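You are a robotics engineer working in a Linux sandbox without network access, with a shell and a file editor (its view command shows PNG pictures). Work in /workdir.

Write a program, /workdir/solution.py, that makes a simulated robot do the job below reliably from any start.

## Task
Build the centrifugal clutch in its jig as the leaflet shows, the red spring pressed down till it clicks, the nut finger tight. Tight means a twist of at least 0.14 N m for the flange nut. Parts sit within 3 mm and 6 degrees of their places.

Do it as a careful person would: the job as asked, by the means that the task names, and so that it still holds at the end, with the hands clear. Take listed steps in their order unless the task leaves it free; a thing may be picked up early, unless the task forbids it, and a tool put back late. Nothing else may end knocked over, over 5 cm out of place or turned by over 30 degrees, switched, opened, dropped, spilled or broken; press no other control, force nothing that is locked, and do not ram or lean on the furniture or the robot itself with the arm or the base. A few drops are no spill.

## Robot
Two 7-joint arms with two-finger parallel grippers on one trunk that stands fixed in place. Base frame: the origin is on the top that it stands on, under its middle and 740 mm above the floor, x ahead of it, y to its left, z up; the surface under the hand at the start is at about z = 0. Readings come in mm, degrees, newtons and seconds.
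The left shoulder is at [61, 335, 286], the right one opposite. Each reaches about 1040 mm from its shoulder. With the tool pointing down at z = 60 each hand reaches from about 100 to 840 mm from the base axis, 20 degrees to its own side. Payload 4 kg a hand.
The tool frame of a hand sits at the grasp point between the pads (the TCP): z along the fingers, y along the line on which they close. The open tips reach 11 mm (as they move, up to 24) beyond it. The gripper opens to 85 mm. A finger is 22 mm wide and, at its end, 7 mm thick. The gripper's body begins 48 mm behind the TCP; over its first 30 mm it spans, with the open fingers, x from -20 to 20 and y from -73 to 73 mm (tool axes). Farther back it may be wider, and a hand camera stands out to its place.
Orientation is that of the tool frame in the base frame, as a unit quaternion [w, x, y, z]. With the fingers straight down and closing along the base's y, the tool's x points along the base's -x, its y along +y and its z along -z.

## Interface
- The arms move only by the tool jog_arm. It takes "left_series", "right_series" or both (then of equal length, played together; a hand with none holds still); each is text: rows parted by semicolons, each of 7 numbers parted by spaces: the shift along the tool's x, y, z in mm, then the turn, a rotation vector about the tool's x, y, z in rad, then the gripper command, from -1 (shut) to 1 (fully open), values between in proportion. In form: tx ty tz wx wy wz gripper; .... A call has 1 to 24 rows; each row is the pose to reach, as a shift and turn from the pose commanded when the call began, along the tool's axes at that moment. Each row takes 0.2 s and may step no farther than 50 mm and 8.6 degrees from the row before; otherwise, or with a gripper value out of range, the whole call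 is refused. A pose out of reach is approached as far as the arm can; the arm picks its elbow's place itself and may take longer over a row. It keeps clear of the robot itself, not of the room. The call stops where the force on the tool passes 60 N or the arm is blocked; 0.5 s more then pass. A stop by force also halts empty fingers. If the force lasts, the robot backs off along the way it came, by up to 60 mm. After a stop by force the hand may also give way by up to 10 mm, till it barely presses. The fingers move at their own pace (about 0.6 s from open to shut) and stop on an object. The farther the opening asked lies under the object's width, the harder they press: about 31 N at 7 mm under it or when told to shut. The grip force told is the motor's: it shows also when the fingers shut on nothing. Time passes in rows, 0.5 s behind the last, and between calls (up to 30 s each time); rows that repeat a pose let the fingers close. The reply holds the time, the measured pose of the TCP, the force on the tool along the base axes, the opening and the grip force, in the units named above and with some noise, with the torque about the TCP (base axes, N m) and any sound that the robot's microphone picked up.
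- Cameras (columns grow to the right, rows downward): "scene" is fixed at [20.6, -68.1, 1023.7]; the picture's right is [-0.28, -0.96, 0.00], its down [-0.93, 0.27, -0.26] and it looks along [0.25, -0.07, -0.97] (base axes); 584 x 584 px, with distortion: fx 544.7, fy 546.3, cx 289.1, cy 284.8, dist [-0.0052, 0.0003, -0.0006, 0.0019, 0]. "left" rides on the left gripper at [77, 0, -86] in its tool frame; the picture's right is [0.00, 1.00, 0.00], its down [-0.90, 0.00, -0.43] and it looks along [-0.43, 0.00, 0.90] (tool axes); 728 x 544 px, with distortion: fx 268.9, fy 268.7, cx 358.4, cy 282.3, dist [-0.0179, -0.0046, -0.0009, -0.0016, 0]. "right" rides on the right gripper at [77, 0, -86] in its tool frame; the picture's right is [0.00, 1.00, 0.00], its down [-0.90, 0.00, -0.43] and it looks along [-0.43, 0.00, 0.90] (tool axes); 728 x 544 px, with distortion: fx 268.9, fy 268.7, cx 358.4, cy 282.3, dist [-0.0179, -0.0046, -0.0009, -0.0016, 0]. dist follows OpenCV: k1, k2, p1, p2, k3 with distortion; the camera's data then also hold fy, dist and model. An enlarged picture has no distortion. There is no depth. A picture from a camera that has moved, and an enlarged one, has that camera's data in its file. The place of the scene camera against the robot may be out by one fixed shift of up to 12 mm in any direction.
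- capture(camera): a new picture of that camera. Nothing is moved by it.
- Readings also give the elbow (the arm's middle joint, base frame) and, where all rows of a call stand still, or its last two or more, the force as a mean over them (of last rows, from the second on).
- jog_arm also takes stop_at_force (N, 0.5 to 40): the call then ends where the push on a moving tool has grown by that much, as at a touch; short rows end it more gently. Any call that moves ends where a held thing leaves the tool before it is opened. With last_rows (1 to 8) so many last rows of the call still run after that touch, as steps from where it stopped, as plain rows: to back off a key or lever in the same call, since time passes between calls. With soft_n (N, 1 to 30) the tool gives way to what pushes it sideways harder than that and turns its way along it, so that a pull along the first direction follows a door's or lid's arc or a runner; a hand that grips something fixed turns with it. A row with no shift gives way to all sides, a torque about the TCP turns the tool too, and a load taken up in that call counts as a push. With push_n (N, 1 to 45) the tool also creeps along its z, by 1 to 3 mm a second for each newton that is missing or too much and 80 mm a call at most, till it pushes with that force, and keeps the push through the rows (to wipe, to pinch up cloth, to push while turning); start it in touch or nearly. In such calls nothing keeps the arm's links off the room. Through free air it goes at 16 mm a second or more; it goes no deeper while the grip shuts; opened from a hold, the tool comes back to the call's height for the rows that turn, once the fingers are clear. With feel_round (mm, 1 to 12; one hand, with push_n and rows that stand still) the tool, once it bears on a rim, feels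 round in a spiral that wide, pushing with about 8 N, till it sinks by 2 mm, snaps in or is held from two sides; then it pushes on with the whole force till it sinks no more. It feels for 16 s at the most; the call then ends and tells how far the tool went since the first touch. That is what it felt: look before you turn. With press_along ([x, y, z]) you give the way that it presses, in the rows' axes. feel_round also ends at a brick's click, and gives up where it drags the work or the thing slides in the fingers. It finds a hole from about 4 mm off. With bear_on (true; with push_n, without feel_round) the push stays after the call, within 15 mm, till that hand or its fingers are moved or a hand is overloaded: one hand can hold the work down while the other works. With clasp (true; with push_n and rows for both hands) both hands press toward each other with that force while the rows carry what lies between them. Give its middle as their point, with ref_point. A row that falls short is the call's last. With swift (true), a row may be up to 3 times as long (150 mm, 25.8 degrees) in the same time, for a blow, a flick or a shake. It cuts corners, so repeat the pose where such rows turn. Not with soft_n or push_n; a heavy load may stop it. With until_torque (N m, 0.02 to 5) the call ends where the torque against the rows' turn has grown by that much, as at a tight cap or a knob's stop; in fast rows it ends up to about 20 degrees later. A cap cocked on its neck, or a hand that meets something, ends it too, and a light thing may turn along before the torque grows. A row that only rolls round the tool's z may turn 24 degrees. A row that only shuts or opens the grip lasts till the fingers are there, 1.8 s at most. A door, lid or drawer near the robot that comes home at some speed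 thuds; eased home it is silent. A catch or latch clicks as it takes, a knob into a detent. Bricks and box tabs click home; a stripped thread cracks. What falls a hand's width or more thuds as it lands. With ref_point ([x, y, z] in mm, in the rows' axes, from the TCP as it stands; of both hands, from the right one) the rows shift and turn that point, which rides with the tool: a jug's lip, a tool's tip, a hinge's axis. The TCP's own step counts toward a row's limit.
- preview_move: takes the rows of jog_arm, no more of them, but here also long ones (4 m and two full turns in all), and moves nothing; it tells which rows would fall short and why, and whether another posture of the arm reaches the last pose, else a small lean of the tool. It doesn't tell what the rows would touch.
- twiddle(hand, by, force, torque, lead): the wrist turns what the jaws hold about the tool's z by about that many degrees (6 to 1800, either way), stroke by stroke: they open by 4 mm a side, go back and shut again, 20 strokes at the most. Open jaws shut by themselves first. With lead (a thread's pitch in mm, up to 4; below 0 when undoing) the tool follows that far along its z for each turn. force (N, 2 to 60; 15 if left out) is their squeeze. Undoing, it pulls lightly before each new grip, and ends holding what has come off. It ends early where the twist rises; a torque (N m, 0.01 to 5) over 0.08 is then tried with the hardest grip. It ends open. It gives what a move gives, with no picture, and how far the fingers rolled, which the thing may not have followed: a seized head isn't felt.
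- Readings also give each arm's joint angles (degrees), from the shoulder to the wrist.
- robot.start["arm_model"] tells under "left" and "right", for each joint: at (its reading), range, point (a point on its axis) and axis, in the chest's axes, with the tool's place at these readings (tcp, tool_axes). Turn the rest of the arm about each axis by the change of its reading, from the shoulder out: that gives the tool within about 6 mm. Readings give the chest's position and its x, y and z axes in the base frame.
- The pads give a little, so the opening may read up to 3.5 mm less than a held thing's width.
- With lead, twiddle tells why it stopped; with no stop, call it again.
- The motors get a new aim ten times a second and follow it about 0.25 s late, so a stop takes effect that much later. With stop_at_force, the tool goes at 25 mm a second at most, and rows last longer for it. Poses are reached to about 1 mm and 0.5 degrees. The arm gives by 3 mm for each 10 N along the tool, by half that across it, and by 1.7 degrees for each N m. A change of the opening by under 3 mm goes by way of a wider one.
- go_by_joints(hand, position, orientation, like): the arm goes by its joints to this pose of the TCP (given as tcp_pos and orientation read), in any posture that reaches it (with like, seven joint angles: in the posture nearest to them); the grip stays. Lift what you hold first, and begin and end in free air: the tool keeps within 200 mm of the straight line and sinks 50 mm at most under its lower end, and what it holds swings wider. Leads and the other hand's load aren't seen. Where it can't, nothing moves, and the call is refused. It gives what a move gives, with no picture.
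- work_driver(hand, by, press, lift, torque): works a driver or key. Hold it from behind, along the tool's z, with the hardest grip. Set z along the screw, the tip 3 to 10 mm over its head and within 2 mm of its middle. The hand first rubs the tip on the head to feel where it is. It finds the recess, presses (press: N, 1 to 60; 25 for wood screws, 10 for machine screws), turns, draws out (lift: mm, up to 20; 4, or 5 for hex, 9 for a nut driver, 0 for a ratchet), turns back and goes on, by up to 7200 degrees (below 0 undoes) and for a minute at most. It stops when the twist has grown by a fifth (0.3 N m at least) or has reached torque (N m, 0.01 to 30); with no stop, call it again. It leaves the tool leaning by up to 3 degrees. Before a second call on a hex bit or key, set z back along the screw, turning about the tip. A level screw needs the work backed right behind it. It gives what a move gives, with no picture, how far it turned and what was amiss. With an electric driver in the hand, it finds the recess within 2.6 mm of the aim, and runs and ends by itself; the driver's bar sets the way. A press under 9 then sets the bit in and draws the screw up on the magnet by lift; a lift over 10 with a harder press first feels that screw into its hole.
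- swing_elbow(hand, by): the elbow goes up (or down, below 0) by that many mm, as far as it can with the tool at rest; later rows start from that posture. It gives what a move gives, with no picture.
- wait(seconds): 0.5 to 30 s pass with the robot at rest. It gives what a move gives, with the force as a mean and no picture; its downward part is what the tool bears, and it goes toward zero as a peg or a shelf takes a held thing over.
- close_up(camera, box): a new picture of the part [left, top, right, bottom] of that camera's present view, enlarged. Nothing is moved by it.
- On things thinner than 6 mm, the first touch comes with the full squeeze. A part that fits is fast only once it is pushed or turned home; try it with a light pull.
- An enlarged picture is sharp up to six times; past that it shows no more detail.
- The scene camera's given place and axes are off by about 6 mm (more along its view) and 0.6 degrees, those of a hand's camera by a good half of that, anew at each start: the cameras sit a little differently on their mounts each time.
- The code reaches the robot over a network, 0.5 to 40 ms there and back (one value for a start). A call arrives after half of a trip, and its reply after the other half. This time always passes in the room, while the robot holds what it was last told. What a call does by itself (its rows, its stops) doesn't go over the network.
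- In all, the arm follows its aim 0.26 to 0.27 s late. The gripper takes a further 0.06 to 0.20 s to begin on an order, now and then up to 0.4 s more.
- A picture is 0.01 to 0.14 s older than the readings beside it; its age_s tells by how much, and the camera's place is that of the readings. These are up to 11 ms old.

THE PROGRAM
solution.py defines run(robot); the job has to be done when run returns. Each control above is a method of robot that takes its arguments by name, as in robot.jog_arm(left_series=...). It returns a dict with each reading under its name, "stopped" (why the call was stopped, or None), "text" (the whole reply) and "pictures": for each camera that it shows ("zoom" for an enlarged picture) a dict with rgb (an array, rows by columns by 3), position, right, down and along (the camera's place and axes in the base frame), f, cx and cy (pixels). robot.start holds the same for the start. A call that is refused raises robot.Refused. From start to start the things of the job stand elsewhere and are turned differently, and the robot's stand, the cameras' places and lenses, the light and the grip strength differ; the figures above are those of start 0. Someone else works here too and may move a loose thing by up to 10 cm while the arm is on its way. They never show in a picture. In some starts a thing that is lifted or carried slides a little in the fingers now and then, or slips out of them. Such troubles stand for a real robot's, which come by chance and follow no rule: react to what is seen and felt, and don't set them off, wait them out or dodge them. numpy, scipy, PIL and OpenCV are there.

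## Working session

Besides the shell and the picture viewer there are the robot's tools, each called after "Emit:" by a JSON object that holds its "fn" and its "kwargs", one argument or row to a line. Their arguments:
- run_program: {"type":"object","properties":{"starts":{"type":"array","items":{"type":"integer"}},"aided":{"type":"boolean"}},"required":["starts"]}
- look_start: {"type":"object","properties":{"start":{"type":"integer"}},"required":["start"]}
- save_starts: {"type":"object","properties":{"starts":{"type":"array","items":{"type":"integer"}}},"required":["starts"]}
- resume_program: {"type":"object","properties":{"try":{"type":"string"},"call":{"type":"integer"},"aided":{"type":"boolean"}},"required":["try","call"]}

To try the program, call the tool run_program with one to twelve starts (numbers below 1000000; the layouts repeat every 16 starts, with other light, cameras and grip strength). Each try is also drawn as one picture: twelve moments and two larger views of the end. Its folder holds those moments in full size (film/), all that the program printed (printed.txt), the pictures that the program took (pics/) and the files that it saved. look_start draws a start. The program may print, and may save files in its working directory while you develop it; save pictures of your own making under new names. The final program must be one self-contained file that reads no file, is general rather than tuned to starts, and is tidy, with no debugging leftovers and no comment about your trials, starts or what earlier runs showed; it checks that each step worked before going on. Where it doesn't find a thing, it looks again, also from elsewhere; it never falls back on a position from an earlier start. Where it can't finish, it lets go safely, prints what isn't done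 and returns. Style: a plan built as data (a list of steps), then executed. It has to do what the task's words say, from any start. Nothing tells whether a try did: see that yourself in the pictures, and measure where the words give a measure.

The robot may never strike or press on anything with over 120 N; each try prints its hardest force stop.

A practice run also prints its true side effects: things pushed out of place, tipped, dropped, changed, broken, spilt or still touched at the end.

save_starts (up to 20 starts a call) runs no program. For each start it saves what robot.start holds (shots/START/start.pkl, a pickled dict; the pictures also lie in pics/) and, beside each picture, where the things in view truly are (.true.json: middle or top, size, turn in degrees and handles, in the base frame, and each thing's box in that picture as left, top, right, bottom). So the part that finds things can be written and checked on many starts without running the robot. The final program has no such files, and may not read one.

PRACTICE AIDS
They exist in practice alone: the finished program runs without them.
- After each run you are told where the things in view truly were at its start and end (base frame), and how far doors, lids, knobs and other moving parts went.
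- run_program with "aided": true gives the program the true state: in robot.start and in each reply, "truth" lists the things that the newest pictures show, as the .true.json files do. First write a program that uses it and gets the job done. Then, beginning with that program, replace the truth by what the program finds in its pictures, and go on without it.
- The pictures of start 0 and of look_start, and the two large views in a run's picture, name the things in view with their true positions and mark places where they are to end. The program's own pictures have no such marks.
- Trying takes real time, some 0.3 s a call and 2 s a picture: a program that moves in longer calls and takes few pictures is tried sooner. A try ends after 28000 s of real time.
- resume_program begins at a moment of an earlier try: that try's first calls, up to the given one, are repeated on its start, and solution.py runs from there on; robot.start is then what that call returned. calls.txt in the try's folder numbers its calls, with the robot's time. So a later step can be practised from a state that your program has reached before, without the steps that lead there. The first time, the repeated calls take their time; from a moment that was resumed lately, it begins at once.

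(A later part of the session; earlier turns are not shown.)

Emit:
{"fn": "run_program", "kwargs": {
  "starts": [1,2,3,5,6,7,8,9,10,11,13,14]
}}

```text
start 1: the program ran to its end; ended at 69 s after 48 calls; force stops 0; side effects: none; picture: runs/008_start1/film.png
truly, at the start (base frame, mm): clutch shoe middle [106.0, 36.0, 8.0], turned -9.0 degrees; clutch shoe middle [267.0, -128.0, 22.0], turned -31.0 degrees; clutch shoe middle [404.0, -84.0, 22.0], turned 135.0 degrees; three-cornered shoe cover middle [227.0, 170.0, 24.0], turned -90.0 degrees; drum spacer middle [159.0, 114.0, 18.0], turned 121.0 degrees; bronze bush middle [313.0, -319.0, 23.0], turned 152.0 degrees; sprocket drum middle [98.0, -126.0, 30.0], turned -56.0 degrees; drum washer middle [210.0, -280.0, 24.0], turned -90.0 degrees; red garter spring middle [325.0, 170.0, 26.0], turned -90.0 degrees; flange nut middle [427.0, -216.0, 20.0], turned 31.0 degrees; clutch leaflet middle [560.0, -50.0, 133.0], turned -90.0 degrees; clutch back plate middle [270.0, -50.0, 63.0], turned -90.0 degrees; clutch board middle [280.0, -50.0, 14.0], turned -90.0 degrees
truly, at the end (base frame, mm): clutch shoe middle [106.0, 36.0, 8.0], turned -9.0 degrees; clutch shoe middle [267.0, -128.0, 22.0], turned -31.0 degrees; clutch shoe middle [404.0, -84.0, 22.0], turned 135.0 degrees; three-cornered shoe cover middle [227.0, 170.0, 24.0], turned -90.0 degrees; drum spacer middle [159.0, 114.0, 18.0], turned 121.0 degrees; bronze bush middle [313.0, -319.0, 23.0], turned 152.0 degrees; sprocket drum middle [98.0, -126.0, 30.0], turned -56.0 degrees; drum washer middle [210.0, -280.0, 24.0], turned -90.0 degrees; red garter spring middle [325.0, 170.0, 26.0], turned -90.0 degrees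; flange nut middle [427.0, -216.0, 20.0], turned 31.0 degrees; clutch back plate middle [270.0, -50.0, 63.0], turned -90.0 degrees; clutch board middle [280.0, -50.0, 14.0], turned -90.0 degrees; clutch leaflet middle [560.0, -50.0, 133.0], turned -90.0 degrees
left 4 [269.86 -49.92  14.24  -0.     0.     0.38] [-2.8   1.04  2.31  0.06  0.29 -0.46] 0.72 66
right 4 [270.02 -50.05  13.76  -0.     0.     0.16] [-4.29  1.43  5.65  0.23  0.24  0.05] 0.7 130
[279.88 -50.8   -0.    -0.    -0.   -89.25] [   0.  170. 1000.]

start 2: the program ran to its end; ended at 70 s after 48 calls; force stops 0; side effects: none; picture: runs/008_start2/film.png
truly, at the start (base frame, mm): clutch shoe middle [241.0, 306.0, 22.0], turned -75.0 degrees; clutch shoe middle [117.0, 136.0, 15.0], turned 141.0 degrees; clutch shoe middle [234.0, 100.0, 22.0], turned 126.0 degrees; three-cornered shoe cover middle [227.0, 220.0, 24.0], turned -90.0 degrees; drum spacer middle [339.0, -220.0, 18.0], turned 177.0 degrees; bronze bush middle [136.0, 82.0, 23.0], turned 139.0 degrees; sprocket drum middle [101.0, -158.0, 30.0], turned 35.0 degrees; drum washer middle [210.0, -230.0, 24.0], turned -90.0 degrees; red garter spring middle [325.0, 220.0, 26.0], turned -90.0 degrees; flange nut middle [454.0, -108.0, 9.0], turned -33.0 degrees; clutch leaflet middle [560.0, 0.0, 133.0], turned -90.0 degrees; clutch back plate middle [270.0, 0.0, 63.0], turned -90.0 degrees; clutch board middle [280.0, 0.0, 14.0], turned -90.0 degrees
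truly, at the end (base frame, mm): clutch shoe middle [241.0, 306.0, 22.0], turned -75.0 degrees; clutch shoe middle [117.0, 136.0, 15.0], turned 141.0 degrees; clutch shoe middle [234.0, 100.0, 22.0], turned 126.0 degrees; three-cornered shoe cover middle [227.0, 220.0, 24.0], turned -90.0 degrees; drum spacer middle [339.0, -220.0, 18.0], turned 177.0 degrees; bronze bush middle [136.0, 82.0, 23.0], turned 139.0 degrees; sprocket drum middle [101.0, -158.0, 30.0], turned 35.0 degrees; drum washer middle [210.0, -230.0, 24.0], turned -90.0 degrees; red garter spring middle [325.0, 220.0, 26.0], turned -90.0 degrees; flange nut middle [454.0, -108.0, 9.0], turned -33.0 degrees; clutch back plate middle [270.0, 0.0, 63.0], turned -90.0 degrees; clutch board middle [280.0, 0.0, 14.0], turned -90.0 degrees; clutch leaflet middle [560.0, 0.0, 133.0], turned -90.0 degrees
left 4 [270.03   0.18  14.22   0.    -0.     0.05] [ 2.1   0.64  0.07 -0.23 -0.29  0.05] 0.66 71
right 4 [269.99   0.28  13.47  -0.     0.     0.02] [ 1.11 -3.54 -1.4  -0.41  0.13  0.13] 0.7 127
[280.27   0.05  -0.    -0.     0.   -89.51] [   0.  170. 1000.]

start 3: the program crashed; ended at 9 s after 2 calls; force stops 0; side effects: none; picture: runs/008_start3/film.png
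truly, at the start (base frame, mm): clutch shoe middle [207.0, -91.0, 22.0], turned 4.0 degrees; clutch shoe middle [473.0, 141.0, 22.0], turned 131.0 degrees; clutch shoe middle [402.0, -151.0, 8.0], turned 36.0 degrees; three-cornered shoe cover middle [230.0, -23.0, 24.0], turned 0.0 degrees; drum spacer middle [522.0, 10.0, 18.0], turned -42.0 degrees; bronze bush middle [518.0, 50.0, 23.0], turned -85.0 degrees; sprocket drum middle [658.0, 88.0, 36.0], turned 36.0 degrees; drum washer middle [680.0, -40.0, 24.0], turned 0.0 degrees; red garter spring middle [230.0, 75.0, 26.0], turned 0.0 degrees; flange nut middle [739.0, -82.0, 20.0], turned 40.0 degrees; clutch leaflet middle [441.0, 308.0, 133.0], turned -1.0 degrees; clutch back plate middle [450.0, 20.0, 63.0], turned 0.0 degrees; clutch board middle [450.0, 30.0, 14.0], turned 0.0 degrees
truly, at the end (base frame, mm): clutch shoe middle [207.0, -91.0, 22.0], turned 4.0 degrees; clutch shoe middle [473.0, 141.0, 22.0], turned 131.0 degrees; clutch shoe middle [402.0, -151.0, 8.0], turned 36.0 degrees; three-cornered shoe cover middle [230.0, -23.0, 24.0], turned 0.0 degrees; drum spacer middle [522.0, 10.0, 18.0], turned -42.0 degrees; bronze bush middle [518.0, 50.0, 23.0], turned -85.0 degrees; sprocket drum middle [658.0, 88.0, 36.0], turned 36.0 degrees; drum washer middle [680.0, -40.0, 24.0], turned 0.0 degrees; red garter spring middle [230.0, 75.0, 26.0], turned 0.0 degrees; flange nut middle [739.0, -82.0, 20.0], turned 40.0 degrees; clutch leaflet middle [441.0, 308.0, 133.0], turned -1.0 degrees
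Traceback (most recent call last):
  File "solution.py", line 10, in run
    b.learn_place()
    ~~~~~~~~~~~~~^^
  File "/workdir/dev/p8_job.py", line 74, in learn_place
    fresh = self.photograph_half(arm, side)
  File "/workdir/dev/p8_job.py", line 66, in photograph_half
    self.go_over(arm, 140 * side)
    ~~~~~~~~~~~~^^^^^^^^^^^^^^^^^
  File "/workdir/dev/p8_job.py", line 56, in go_over
    raise Trouble(f"the {arm.name} hand can't get over the board")
<run_path>.Trouble: the left hand can't get over the board

start 5: the program ran to its end; ended at 71 s after 47 calls; force stops 0; side effects: none; picture: runs/008_start5/film.png
truly, at the start (base frame, mm): clutch shoe middle [96.0, 2.0, 8.0], turned 38.0 degrees; clutch shoe middle [306.0, 297.0, 22.0], turned -70.0 degrees; clutch shoe middle [263.0, -141.0, 22.0], turned -78.0 degrees; three-cornered shoe cover middle [227.0, 220.0, 24.0], turned -90.0 degrees; drum spacer middle [341.0, 5.0, 18.0], turned -86.0 degrees; bronze bush middle [333.0, -307.0, 23.0], turned -74.0 degrees; sprocket drum middle [392.0, -181.0, 36.0], turned 102.0 degrees; drum washer middle [210.0, -230.0, 24.0], turned -90.0 degrees; red garter spring middle [325.0, 220.0, 26.0], turned -90.0 degrees; flange nut middle [403.0, -66.0, 20.0], turned 23.0 degrees; clutch leaflet middle [557.0, -7.0, 133.0], turned -89.0 degrees; clutch back plate middle [270.0, 0.0, 63.0], turned -90.0 degrees; clutch board middle [280.0, 0.0, 14.0], turned -90.0 degrees
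truly, at the end (base frame, mm): clutch shoe middle [96.0, 2.0, 8.0], turned 38.0 degrees; clutch shoe middle [306.0, 297.0, 22.0], turned -70.0 degrees; clutch shoe middle [263.0, -141.0, 22.0], turned -78.0 degrees; three-cornered shoe cover middle [227.0, 220.0, 24.0], turned -90.0 degrees; drum spacer middle [341.0, 5.0, 18.0], turned -86.0 degrees; bronze bush middle [333.0, -307.0, 23.0], turned -74.0 degrees; sprocket drum middle [392.0, -181.0, 36.0], turned 102.0 degrees; drum washer middle [210.0, -230.0, 24.0], turned -90.0 degrees; red garter spring middle [325.0, 220.0, 26.0], turned -90.0 degrees; flange nut middle [403.0, -66.0, 20.0], turned 23.0 degrees; clutch back plate middle [270.0, 0.0, 63.0], turned -90.0 degrees; clutch board middle [280.0, 0.0, 14.0], turned -90.0 degrees; clutch leaflet middle [557.0, -7.0, 133.0], turned -89.0 degrees
left 4 [270.16   0.32  14.06   0.    -0.    -0.16] [-1.89  0.17 -1.5   0.03 -0.26  0.12] 0.71 61
right 4 [270.12   0.23  13.93   0.    -0.    -0.2 ] [ 1.57 -0.61  1.22  0.22  0.15  0.3 ] 0.65 113
[280.05   0.2   -0.     0.     0.   -89.62] [ 13. 180. 220.]

start 6: the program ran to its end; ended at 70 s after 48 calls; force stops 0; side effects: none; picture: runs/008_start6/film.png
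truly, at the start (base frame, mm): clutch shoe middle [447.0, 202.0, 22.0], turned 135.0 degrees; clutch shoe middle [453.0, -95.0, 22.0], turned -32.0 degrees; clutch shoe middle [273.0, -169.0, 22.0], turned 24.0 degrees; three-cornered shoe cover middle [277.0, 170.0, 24.0], turned -90.0 degrees; drum spacer middle [474.0, 89.0, 18.0], turned 106.0 degrees; bronze bush middle [407.0, -3.0, 23.0], turned 176.0 degrees; sprocket drum middle [151.0, -206.0, 30.0], turned -174.0 degrees; drum washer middle [260.0, -280.0, 24.0], turned -90.0 degrees; red garter spring middle [375.0, 170.0, 26.0], turned -90.0 degrees; flange nut middle [228.0, -114.0, 20.0], turned -87.0 degrees; clutch leaflet middle [609.0, -64.0, 133.0], turned -88.0 degrees; clutch back plate middle [320.0, -50.0, 63.0], turned -90.0 degrees; clutch board middle [330.0, -50.0, 14.0], turned -90.0 degrees
truly, at the end (base frame, mm): clutch shoe middle [447.0, 202.0, 22.0], turned 135.0 degrees; clutch shoe middle [453.0, -95.0, 22.0], turned -32.0 degrees; clutch shoe middle [273.0, -169.0, 22.0], turned 24.0 degrees; three-cornered shoe cover middle [277.0, 170.0, 24.0], turned -90.0 degrees; drum spacer middle [474.0, 89.0, 18.0], turned 106.0 degrees; bronze bush middle [407.0, -3.0, 23.0], turned 176.0 degrees; sprocket drum middle [151.0, -206.0, 30.0], turned -174.0 degrees; drum washer middle [260.0, -280.0, 24.0], turned -90.0 degrees; red garter spring middle [375.0, 170.0, 26.0], turned -90.0 degrees; flange nut middle [228.0, -114.0, 20.0], turned -87.0 degrees; clutch back plate middle [320.0, -50.0, 63.0], turned -90.0 degrees; clutch board middle [330.0, -50.0, 14.0], turned -90.0 degrees; clutch leaflet middle [609.0, -64.0, 133.0], turned -88.0 degrees
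left 4 [320.21 -49.89  13.47  -0.    -0.    -0.15] [ 2.99 -1.83  5.67 -0.06 -0.03  0.02] 0.71 58
right 4 [320.27 -49.88  13.55   0.    -0.    -0.18] [-2.04  1.03  3.68  0.06  0.48 -0.02] 0.65 115
[330.57 -49.75  -0.    -0.     0.   -89.63] [   0.  170. 1000.]

start 7: the program ran to its end; ended at 69 s after 48 calls; force stops 0; side effects: none; picture: runs/008_start7/film.png
truly, at the start (base frame, mm): clutch shoe middle [445.0, 181.0, 22.0], turned 96.0 degrees; clutch shoe middle [415.0, -91.0, 22.0], turned -60.0 degrees; clutch shoe middle [163.0, -147.0, 8.0], turned 155.0 degrees; three-cornered shoe cover middle [277.0, 120.0, 24.0], turned -90.0 degrees; drum spacer middle [471.0, 27.0, 18.0], turned -107.0 degrees; bronze bush middle [216.0, -386.0, 23.0], turned -84.0 degrees; sprocket drum middle [438.0, -263.0, 36.0], turned -155.0 degrees; drum washer middle [260.0, -330.0, 24.0], turned -90.0 degrees; red garter spring middle [375.0, 120.0, 26.0], turned -90.0 degrees; flange nut middle [209.0, -301.0, 20.0], turned 147.0 degrees; clutch back plate middle [320.0, -100.0, 63.0], turned -90.0 degrees; clutch leaflet middle [615.0, -97.0, 133.0], turned -91.0 degrees; clutch board middle [330.0, -100.0, 14.0], turned -90.0 degrees
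truly, at the end (base frame, mm): clutch shoe middle [445.0, 181.0, 22.0], turned 96.0 degrees; clutch shoe middle [415.0, -91.0, 22.0], turned -60.0 degrees; clutch shoe middle [163.0, -147.0, 8.0], turned 155.0 degrees; three-cornered shoe cover middle [277.0, 120.0, 24.0], turned -90.0 degrees; drum spacer middle [471.0, 27.0, 18.0], turned -107.0 degrees; bronze bush middle [216.0, -386.0, 23.0], turned -84.0 degrees; sprocket drum middle [438.0, -263.0, 36.0], turned -155.0 degrees; drum washer middle [260.0, -330.0, 24.0], turned -90.0 degrees; red garter spring middle [375.0, 120.0, 26.0], turned -90.0 degrees; flange nut middle [209.0, -301.0, 20.0], turned 147.0 degrees; clutch back plate middle [320.0, -100.0, 63.0], turned -90.0 degrees; clutch board middle [330.0, -100.0, 14.0], turned -90.0 degrees; clutch leaflet middle [615.0, -97.0, 133.0], turned -91.0 degrees
left 4 [ 320.26 -100.01   13.38   -0.     -0.     -0.28] [ 3.28 -4.18 -1.16  0.11 -0.33  0.49] 0.71 62
right 4 [320.25 -99.97  13.94  -0.    -0.     0.17] [ 0.83 -0.17 -0.18  0.14  0.   -0.47] 0.72 117
[ 330.61 -100.07   -0.      0.      0.    -89.7 ] [-10. 188. 220.]

start 8: the program ran to its end; ended at 70 s after 48 calls; force stops 0; side effects: none; picture: runs/008_start8/film.png
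truly, at the start (base frame, mm): clutch shoe middle [102.0, 4.0, 8.0], turned 33.0 degrees; clutch shoe middle [149.0, -130.0, 22.0], turned -14.0 degrees; clutch shoe middle [155.0, 139.0, 22.0], turned -10.0 degrees; three-cornered shoe cover middle [227.0, 170.0, 24.0], turned -90.0 degrees; drum spacer middle [110.0, -218.0, 4.0], turned -105.0 degrees; bronze bush middle [196.0, -328.0, 23.0], turned -75.0 degrees; sprocket drum middle [394.0, -148.0, 36.0], turned 76.0 degrees; drum washer middle [210.0, -280.0, 24.0], turned -90.0 degrees; red garter spring middle [325.0, 170.0, 26.0], turned -90.0 degrees; flange nut middle [202.0, -400.0, 6.0], turned -53.0 degrees; clutch leaflet middle [563.0, -73.0, 133.0], turned -91.0 degrees; clutch back plate middle [270.0, -50.0, 63.0], turned -90.0 degrees; clutch board middle [280.0, -50.0, 14.0], turned -90.0 degrees
truly, at the end (base frame, mm): clutch shoe middle [102.0, 4.0, 8.0], turned 33.0 degrees; clutch shoe middle [149.0, -130.0, 22.0], turned -14.0 degrees; clutch shoe middle [155.0, 139.0, 22.0], turned -10.0 degrees; three-cornered shoe cover middle [227.0, 170.0, 24.0], turned -90.0 degrees; drum spacer middle [110.0, -218.0, 4.0], turned -105.0 degrees; bronze bush middle [196.0, -328.0, 23.0], turned -75.0 degrees; sprocket drum middle [394.0, -148.0, 36.0], turned 76.0 degrees; drum washer middle [210.0, -280.0, 24.0], turned -90.0 degrees; red garter spring middle [325.0, 170.0, 26.0], turned -90.0 degrees; clutch back plate middle [270.0, -50.0, 63.0], turned -90.0 degrees; clutch board middle [280.0, -50.0, 14.0], turned -90.0 degrees; clutch leaflet middle [563.0, -73.0, 133.0], turned -91.0 degrees
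left 4 [270.12 -49.86  13.9   -0.    -0.    -0.14] [-2.45 -3.16 -4.64  0.29  0.25 -0.03] 0.7 70
right 4 [270.22 -49.92  13.94   0.    -0.     0.36] [-1.66 -0.5   5.4  -0.31  0.33 -0.33] 0.64 126
[279.77 -50.14  -0.    -0.     0.   -89.44] [ 18. 184. 220.]

start 9: the program ran to its end; ended at 73 s after 50 calls; force stops 0; side effects: none; picture: runs/008_start9/film.png
truly, at the start (base frame, mm): clutch shoe middle [113.0, -19.0, 14.0], turned 129.0 degrees; clutch shoe middle [107.0, -161.0, 16.0], turned 57.0 degrees; clutch shoe middle [347.0, -95.0, 22.0], turned -55.0 degrees; three-cornered shoe cover middle [227.0, 120.0, 24.0], turned -90.0 degrees; drum spacer middle [417.0, -52.0, 18.0], turned 14.0 degrees; bronze bush middle [288.0, -313.0, 23.0], turned 93.0 degrees; sprocket drum middle [401.0, 37.0, 36.0], turned 8.0 degrees; drum washer middle [210.0, -330.0, 24.0], turned -90.0 degrees; red garter spring middle [325.0, 120.0, 26.0], turned -90.0 degrees; flange nut middle [245.0, -391.0, 20.0], turned -135.0 degrees; clutch leaflet middle [565.0, -125.0, 133.0], turned -90.0 degrees; clutch back plate middle [270.0, -100.0, 63.0], turned -90.0 degrees; clutch board middle [280.0, -100.0, 14.0], turned -90.0 degrees
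truly, at the end (base frame, mm): clutch shoe middle [113.0, -19.0, 14.0], turned 129.0 degrees; clutch shoe middle [107.0, -161.0, 16.0], turned 57.0 degrees; clutch shoe middle [347.0, -95.0, 22.0], turned -55.0 degrees; three-cornered shoe cover middle [227.0, 120.0, 24.0], turned -90.0 degrees; drum spacer middle [417.0, -52.0, 18.0], turned 14.0 degrees; bronze bush middle [288.0, -313.0, 23.0], turned 93.0 degrees; sprocket drum middle [401.0, 37.0, 36.0], turned 8.0 degrees; drum washer middle [210.0, -330.0, 24.0], turned -90.0 degrees; red garter spring middle [325.0, 120.0, 26.0], turned -90.0 degrees; flange nut middle [245.0, -391.0, 20.0], turned -135.0 degrees; clutch back plate middle [270.0, -100.0, 63.0], turned -90.0 degrees; clutch board middle [280.0, -100.0, 14.0], turned -90.0 degrees; clutch leaflet middle [565.0, -125.0, 133.0], turned -90.0 degrees
left 4 [269.91 -99.92  13.78   0.     0.    -0.08] [ 1.9  -1.88 -0.93 -0.04 -0.31  0.14] 0.75 68
right 4 [269.56 -99.69  14.7   -0.     0.     0.91] [-1.41  1.9  -0.   -0.04  0.22 -1.18] 0.67 118
[ 279.77 -100.34   -0.      0.      0.    -89.5 ] [ 49. 188. 245.]

start 10: the program crashed; ended at 34 s after 23 calls; force stops 0; side effects: none; picture: runs/008_start10/film.png
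truly, at the start (base frame, mm): clutch shoe middle [354.0, 153.0, 22.0], turned 58.0 degrees; clutch shoe middle [582.0, 175.0, 22.0], turned -93.0 degrees; clutch shoe middle [490.0, 129.0, 22.0], turned 115.0 degrees; three-cornered shoe cover middle [230.0, -23.0, 24.0], turned 0.0 degrees; drum spacer middle [427.0, -152.0, 4.0], turned 79.0 degrees; bronze bush middle [748.0, -82.0, 23.0], turned -51.0 degrees; sprocket drum middle [593.0, 52.0, 36.0], turned -128.0 degrees; drum washer middle [680.0, -40.0, 24.0], turned 0.0 degrees; red garter spring middle [230.0, 75.0, 26.0], turned 0.0 degrees; flange nut middle [767.0, 64.0, 20.0], turned -45.0 degrees; clutch leaflet middle [450.0, 310.0, 133.0], turned 0.0 degrees; clutch back plate middle [450.0, 20.0, 63.0], turned 0.0 degrees; clutch board middle [450.0, 30.0, 14.0], turned 0.0 degrees
truly, at the end (base frame, mm): clutch shoe middle [354.0, 153.0, 22.0], turned 58.0 degrees; clutch shoe middle [582.0, 175.0, 22.0], turned -93.0 degrees; clutch shoe middle [490.0, 129.0, 22.0], turned 115.0 degrees; three-cornered shoe cover middle [230.0, -23.0, 24.0], turned 0.0 degrees; drum spacer middle [427.0, -152.0, 4.0], turned 79.0 degrees; bronze bush middle [748.0, -82.0, 23.0], turned -51.0 degrees; sprocket drum middle [593.0, 52.0, 36.0], turned -128.0 degrees; drum washer middle [680.0, -40.0, 24.0], turned 0.0 degrees; red garter spring middle [230.0, 75.0, 26.0], turned 0.0 degrees; flange nut middle [767.0, 64.0, 20.0], turned -45.0 degrees; clutch back plate middle [450.0, 20.0, 63.0], turned 0.0 degrees; clutch board middle [450.0, 30.0, 14.0], turned 0.0 degrees; clutch leaflet middle [450.0, 310.0, 133.0], turned 0.0 degrees
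left 4 [449.99  19.81  13.85  -0.    -0.   -29.95] [-2.92  0.7   0.76 -0.16 -0.31  0.13] 0.69 64
Traceback (most recent call last):
  File "solution.py", line 10, in run
    b.learn_place()
    ~~~~~~~~~~~~~^^
  File "/workdir/dev/p8_job.py", line 74, in learn_place
    fresh = self.photograph_half(arm, side)
  File "/workdir/dev/p8_job.py", line 66, in photograph_half
    self.go_over(arm, 140 * side)
    ~~~~~~~~~~~~^^^^^^^^^^^^^^^^^
  File "/workdir/dev/p8_job.py", line 55, in go_over
    if not any(arm.slack(tool) > 0 and self.room.travel(arm, tool) for tool in tools):
           ~~~^^^^^^^^^^^^^^^^^^^^^^^^^^^^^^^^^^^^^^^^^^^^^^^^^^^^^^^^^^^^^^^^^^^^^^^
  File "/workdir/dev/p8_job.py", line 55, in <genexpr>
    if not any(arm.slack(tool) > 0 and self.room.travel(arm, tool) for tool in tools):
                                       ~~~~~~~~~~~~~~~~^^^^^^^^^^^
  File "/workdir/dev/p7_room.py", line 115, in travel
    raise Trouble(f"the {other.name} arm can't get out of the way")
<run_path>.Trouble: the left arm can't get out of the way

start 11: the program ran to its end; ended at 70 s after 48 calls; force stops 0; side effects: none; picture: runs/008_start11/film.png
truly, at the start (base frame, mm): clutch shoe middle [460.0, -18.0, 22.0], turned 81.0 degrees; clutch shoe middle [318.0, -165.0, 22.0], turned -61.0 degrees; clutch shoe middle [190.0, -144.0, 22.0], turned -36.0 degrees; three-cornered shoe cover middle [277.0, 170.0, 24.0], turned -90.0 degrees; drum spacer middle [406.0, -74.0, 18.0], turned -133.0 degrees; bronze bush middle [436.0, 51.0, 23.0], turned 101.0 degrees; sprocket drum middle [454.0, -180.0, 36.0], turned 82.0 degrees; drum washer middle [260.0, -280.0, 24.0], turned -90.0 degrees; red garter spring middle [375.0, 170.0, 26.0],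 turned -90.0 degrees; flange nut middle [471.0, -107.0, 20.0], turned 15.0 degrees; clutch leaflet middle [610.0, -50.0, 133.0], turned -90.0 degrees; clutch back plate middle [320.0, -50.0, 63.0], turned -90.0 degrees; clutch board middle [330.0, -50.0, 14.0], turned -90.0 degrees
truly, at the end (base frame, mm): clutch shoe middle [460.0, -18.0, 22.0], turned 81.0 degrees; clutch shoe middle [318.0, -165.0, 22.0], turned -61.0 degrees; clutch shoe middle [190.0, -144.0, 22.0], turned -36.0 degrees; three-cornered shoe cover middle [277.0, 170.0, 24.0], turned -90.0 degrees; drum spacer middle [406.0, -74.0, 18.0], turned -133.0 degrees; bronze bush middle [436.0, 51.0, 23.0], turned 101.0 degrees; sprocket drum middle [454.0, -180.0, 36.0], turned 82.0 degrees; drum washer middle [260.0, -280.0, 24.0], turned -90.0 degrees; red garter spring middle [375.0, 170.0, 26.0], turned -90.0 degrees; flange nut middle [471.0, -107.0, 20.0], turned 15.0 degrees; clutch back plate middle [320.0, -50.0, 63.0], turned -90.0 degrees; clutch board middle [330.0, -50.0, 14.0], turned -90.0 degrees; clutch leaflet middle [610.0, -50.0, 133.0], turned -90.0 degrees
left 4 [319.97 -49.59  13.83   0.     0.     0.14] [-3.18  1.15  1.71 -0.08  0.23 -0.12] 0.74 71
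right 4 [320.02 -49.7   14.02   0.     0.    -0.24] [-2.41 -4.45  0.17  0.21  0.11  0.33] 0.69 118
[330.23 -49.17  -0.     0.     0.   -89.54] [-53. 184. 273.]

start 13: the program ran to its end; ended at 70 s after 48 calls; force stops 0; side effects: none; picture: runs/008_start13/film.png
truly, at the start (base frame, mm): clutch shoe middle [167.0, 12.0, 17.0], turned -167.0 degrees; clutch shoe middle [243.0, 163.0, 22.0], turned 23.0 degrees; clutch shoe middle [452.0, 12.0, 22.0], turned -78.0 degrees; three-cornered shoe cover middle [277.0, 270.0, 24.0], turned -90.0 degrees; drum spacer middle [407.0, 106.0, 18.0], turned -10.0 degrees; bronze bush middle [438.0, -162.0, 23.0], turned 65.0 degrees; sprocket drum middle [211.0, -277.0, 32.0], turned -96.0 degrees; drum washer middle [260.0, -180.0, 24.0], turned -90.0 degrees; red garter spring middle [375.0, 270.0, 26.0], turned -90.0 degrees; flange nut middle [152.0, -62.0, 6.0], turned 175.0 degrees; clutch leaflet middle [606.0, 94.0, 133.0], turned -89.0 degrees; clutch back plate middle [320.0, 50.0, 63.0], turned -90.0 degrees; clutch board middle [330.0, 50.0, 14.0], turned -90.0 degrees
truly, at the end (base frame, mm): clutch shoe middle [167.0, 12.0, 17.0], turned -167.0 degrees; clutch shoe middle [243.0, 163.0, 22.0], turned 23.0 degrees; clutch shoe middle [452.0, 12.0, 22.0], turned -78.0 degrees; three-cornered shoe cover middle [277.0, 270.0, 24.0], turned -90.0 degrees; drum spacer middle [407.0, 106.0, 18.0], turned -10.0 degrees; bronze bush middle [438.0, -162.0, 23.0], turned 65.0 degrees; sprocket drum middle [211.0, -277.0, 32.0], turned -96.0 degrees; drum washer middle [260.0, -180.0, 24.0], turned -90.0 degrees; red garter spring middle [375.0, 270.0, 26.0], turned -90.0 degrees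; flange nut middle [152.0, -62.0, 6.0], turned 175.0 degrees; clutch back plate middle [320.0, 50.0, 63.0], turned -90.0 degrees; clutch board middle [330.0, 50.0, 14.0], turned -90.0 degrees; clutch leaflet middle [606.0, 94.0, 133.0], turned -89.0 degrees
left 4 [319.96  50.09  13.85   0.    -0.     0.35] [-0.76  1.58  0.6  -0.07  0.29 -0.3 ] 0.72 66
right 4 [320.18  50.16  14.01   0.    -0.    -0.22] [-0.23  2.22 -0.13  0.2  -0.28  0.25] 0.66 130
[330.67  49.53  -0.    -0.     0.   -89.43] [-118.  178.  294.]

start 14: the program ran to its end; ended at 83 s after 50 calls; force stops 0; side effects: none; picture: runs/008_start14/film.png
truly, at the start (base frame, mm): clutch shoe middle [197.0, -124.0, 22.0], turned -176.0 degrees; clutch shoe middle [421.0, 103.0, 22.0], turned -71.0 degrees; clutch shoe middle [116.0, 20.0, 15.0], turned -8.0 degrees; three-cornered shoe cover middle [227.0, 120.0, 24.0], turned -90.0 degrees; drum spacer middle [375.0, -375.0, 18.0], turned 180.0 degrees; bronze bush middle [389.0, -307.0, 23.0], turned -85.0 degrees; sprocket drum middle [286.0, -243.0, 36.0], turned -115.0 degrees; drum washer middle [210.0, -330.0, 24.0], turned -90.0 degrees; red garter spring middle [325.0, 120.0, 26.0], turned -90.0 degrees; flange nut middle [411.0, -212.0, 20.0], turned 177.0 degrees; clutch leaflet middle [564.0, -13.0, 133.0], turned -90.0 degrees; clutch back plate middle [270.0, -100.0, 63.0], turned -90.0 degrees; clutch board middle [280.0, -100.0, 14.0], turned -90.0 degrees
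truly, at the end (base frame, mm): clutch shoe middle [197.0, -124.0, 22.0], turned -176.0 degrees; clutch shoe middle [421.0, 103.0, 22.0], turned -71.0 degrees; clutch shoe middle [116.0, 20.0, 15.0], turned -8.0 degrees; three-cornered shoe cover middle [227.0, 120.0, 24.0], turned -90.0 degrees; drum spacer middle [375.0, -375.0, 18.0], turned 180.0 degrees; bronze bush middle [389.0, -307.0, 23.0], turned -85.0 degrees; sprocket drum middle [286.0, -243.0, 36.0], turned -115.0 degrees; drum washer middle [210.0, -330.0, 24.0], turned -90.0 degrees; red garter spring middle [325.0, 120.0, 26.0], turned -90.0 degrees; flange nut middle [411.0, -212.0, 20.0], turned 177.0 degrees; clutch back plate middle [270.0, -100.0, 63.0], turned -90.0 degrees; clutch board middle [280.0, -100.0, 14.0], turned -90.0 degrees; clutch leaflet middle [564.0, -13.0, 133.0], turned -90.0 degrees
left 4 [270.04 -99.92  13.28  -0.     0.    -0.11] [ 0.27 -4.03  2.11 -0.19  0.19  0.  ] 0.72 71
right 4 [ 270.05 -100.1    13.92   -0.     -0.     -0.02] [ 0.   -1.23 -0.25 -0.23 -0.28 -0.57] 0.71 123
[ 279.88 -100.42   -0.     -0.     -0.    -89.61] [-90. 188. 220.]
```

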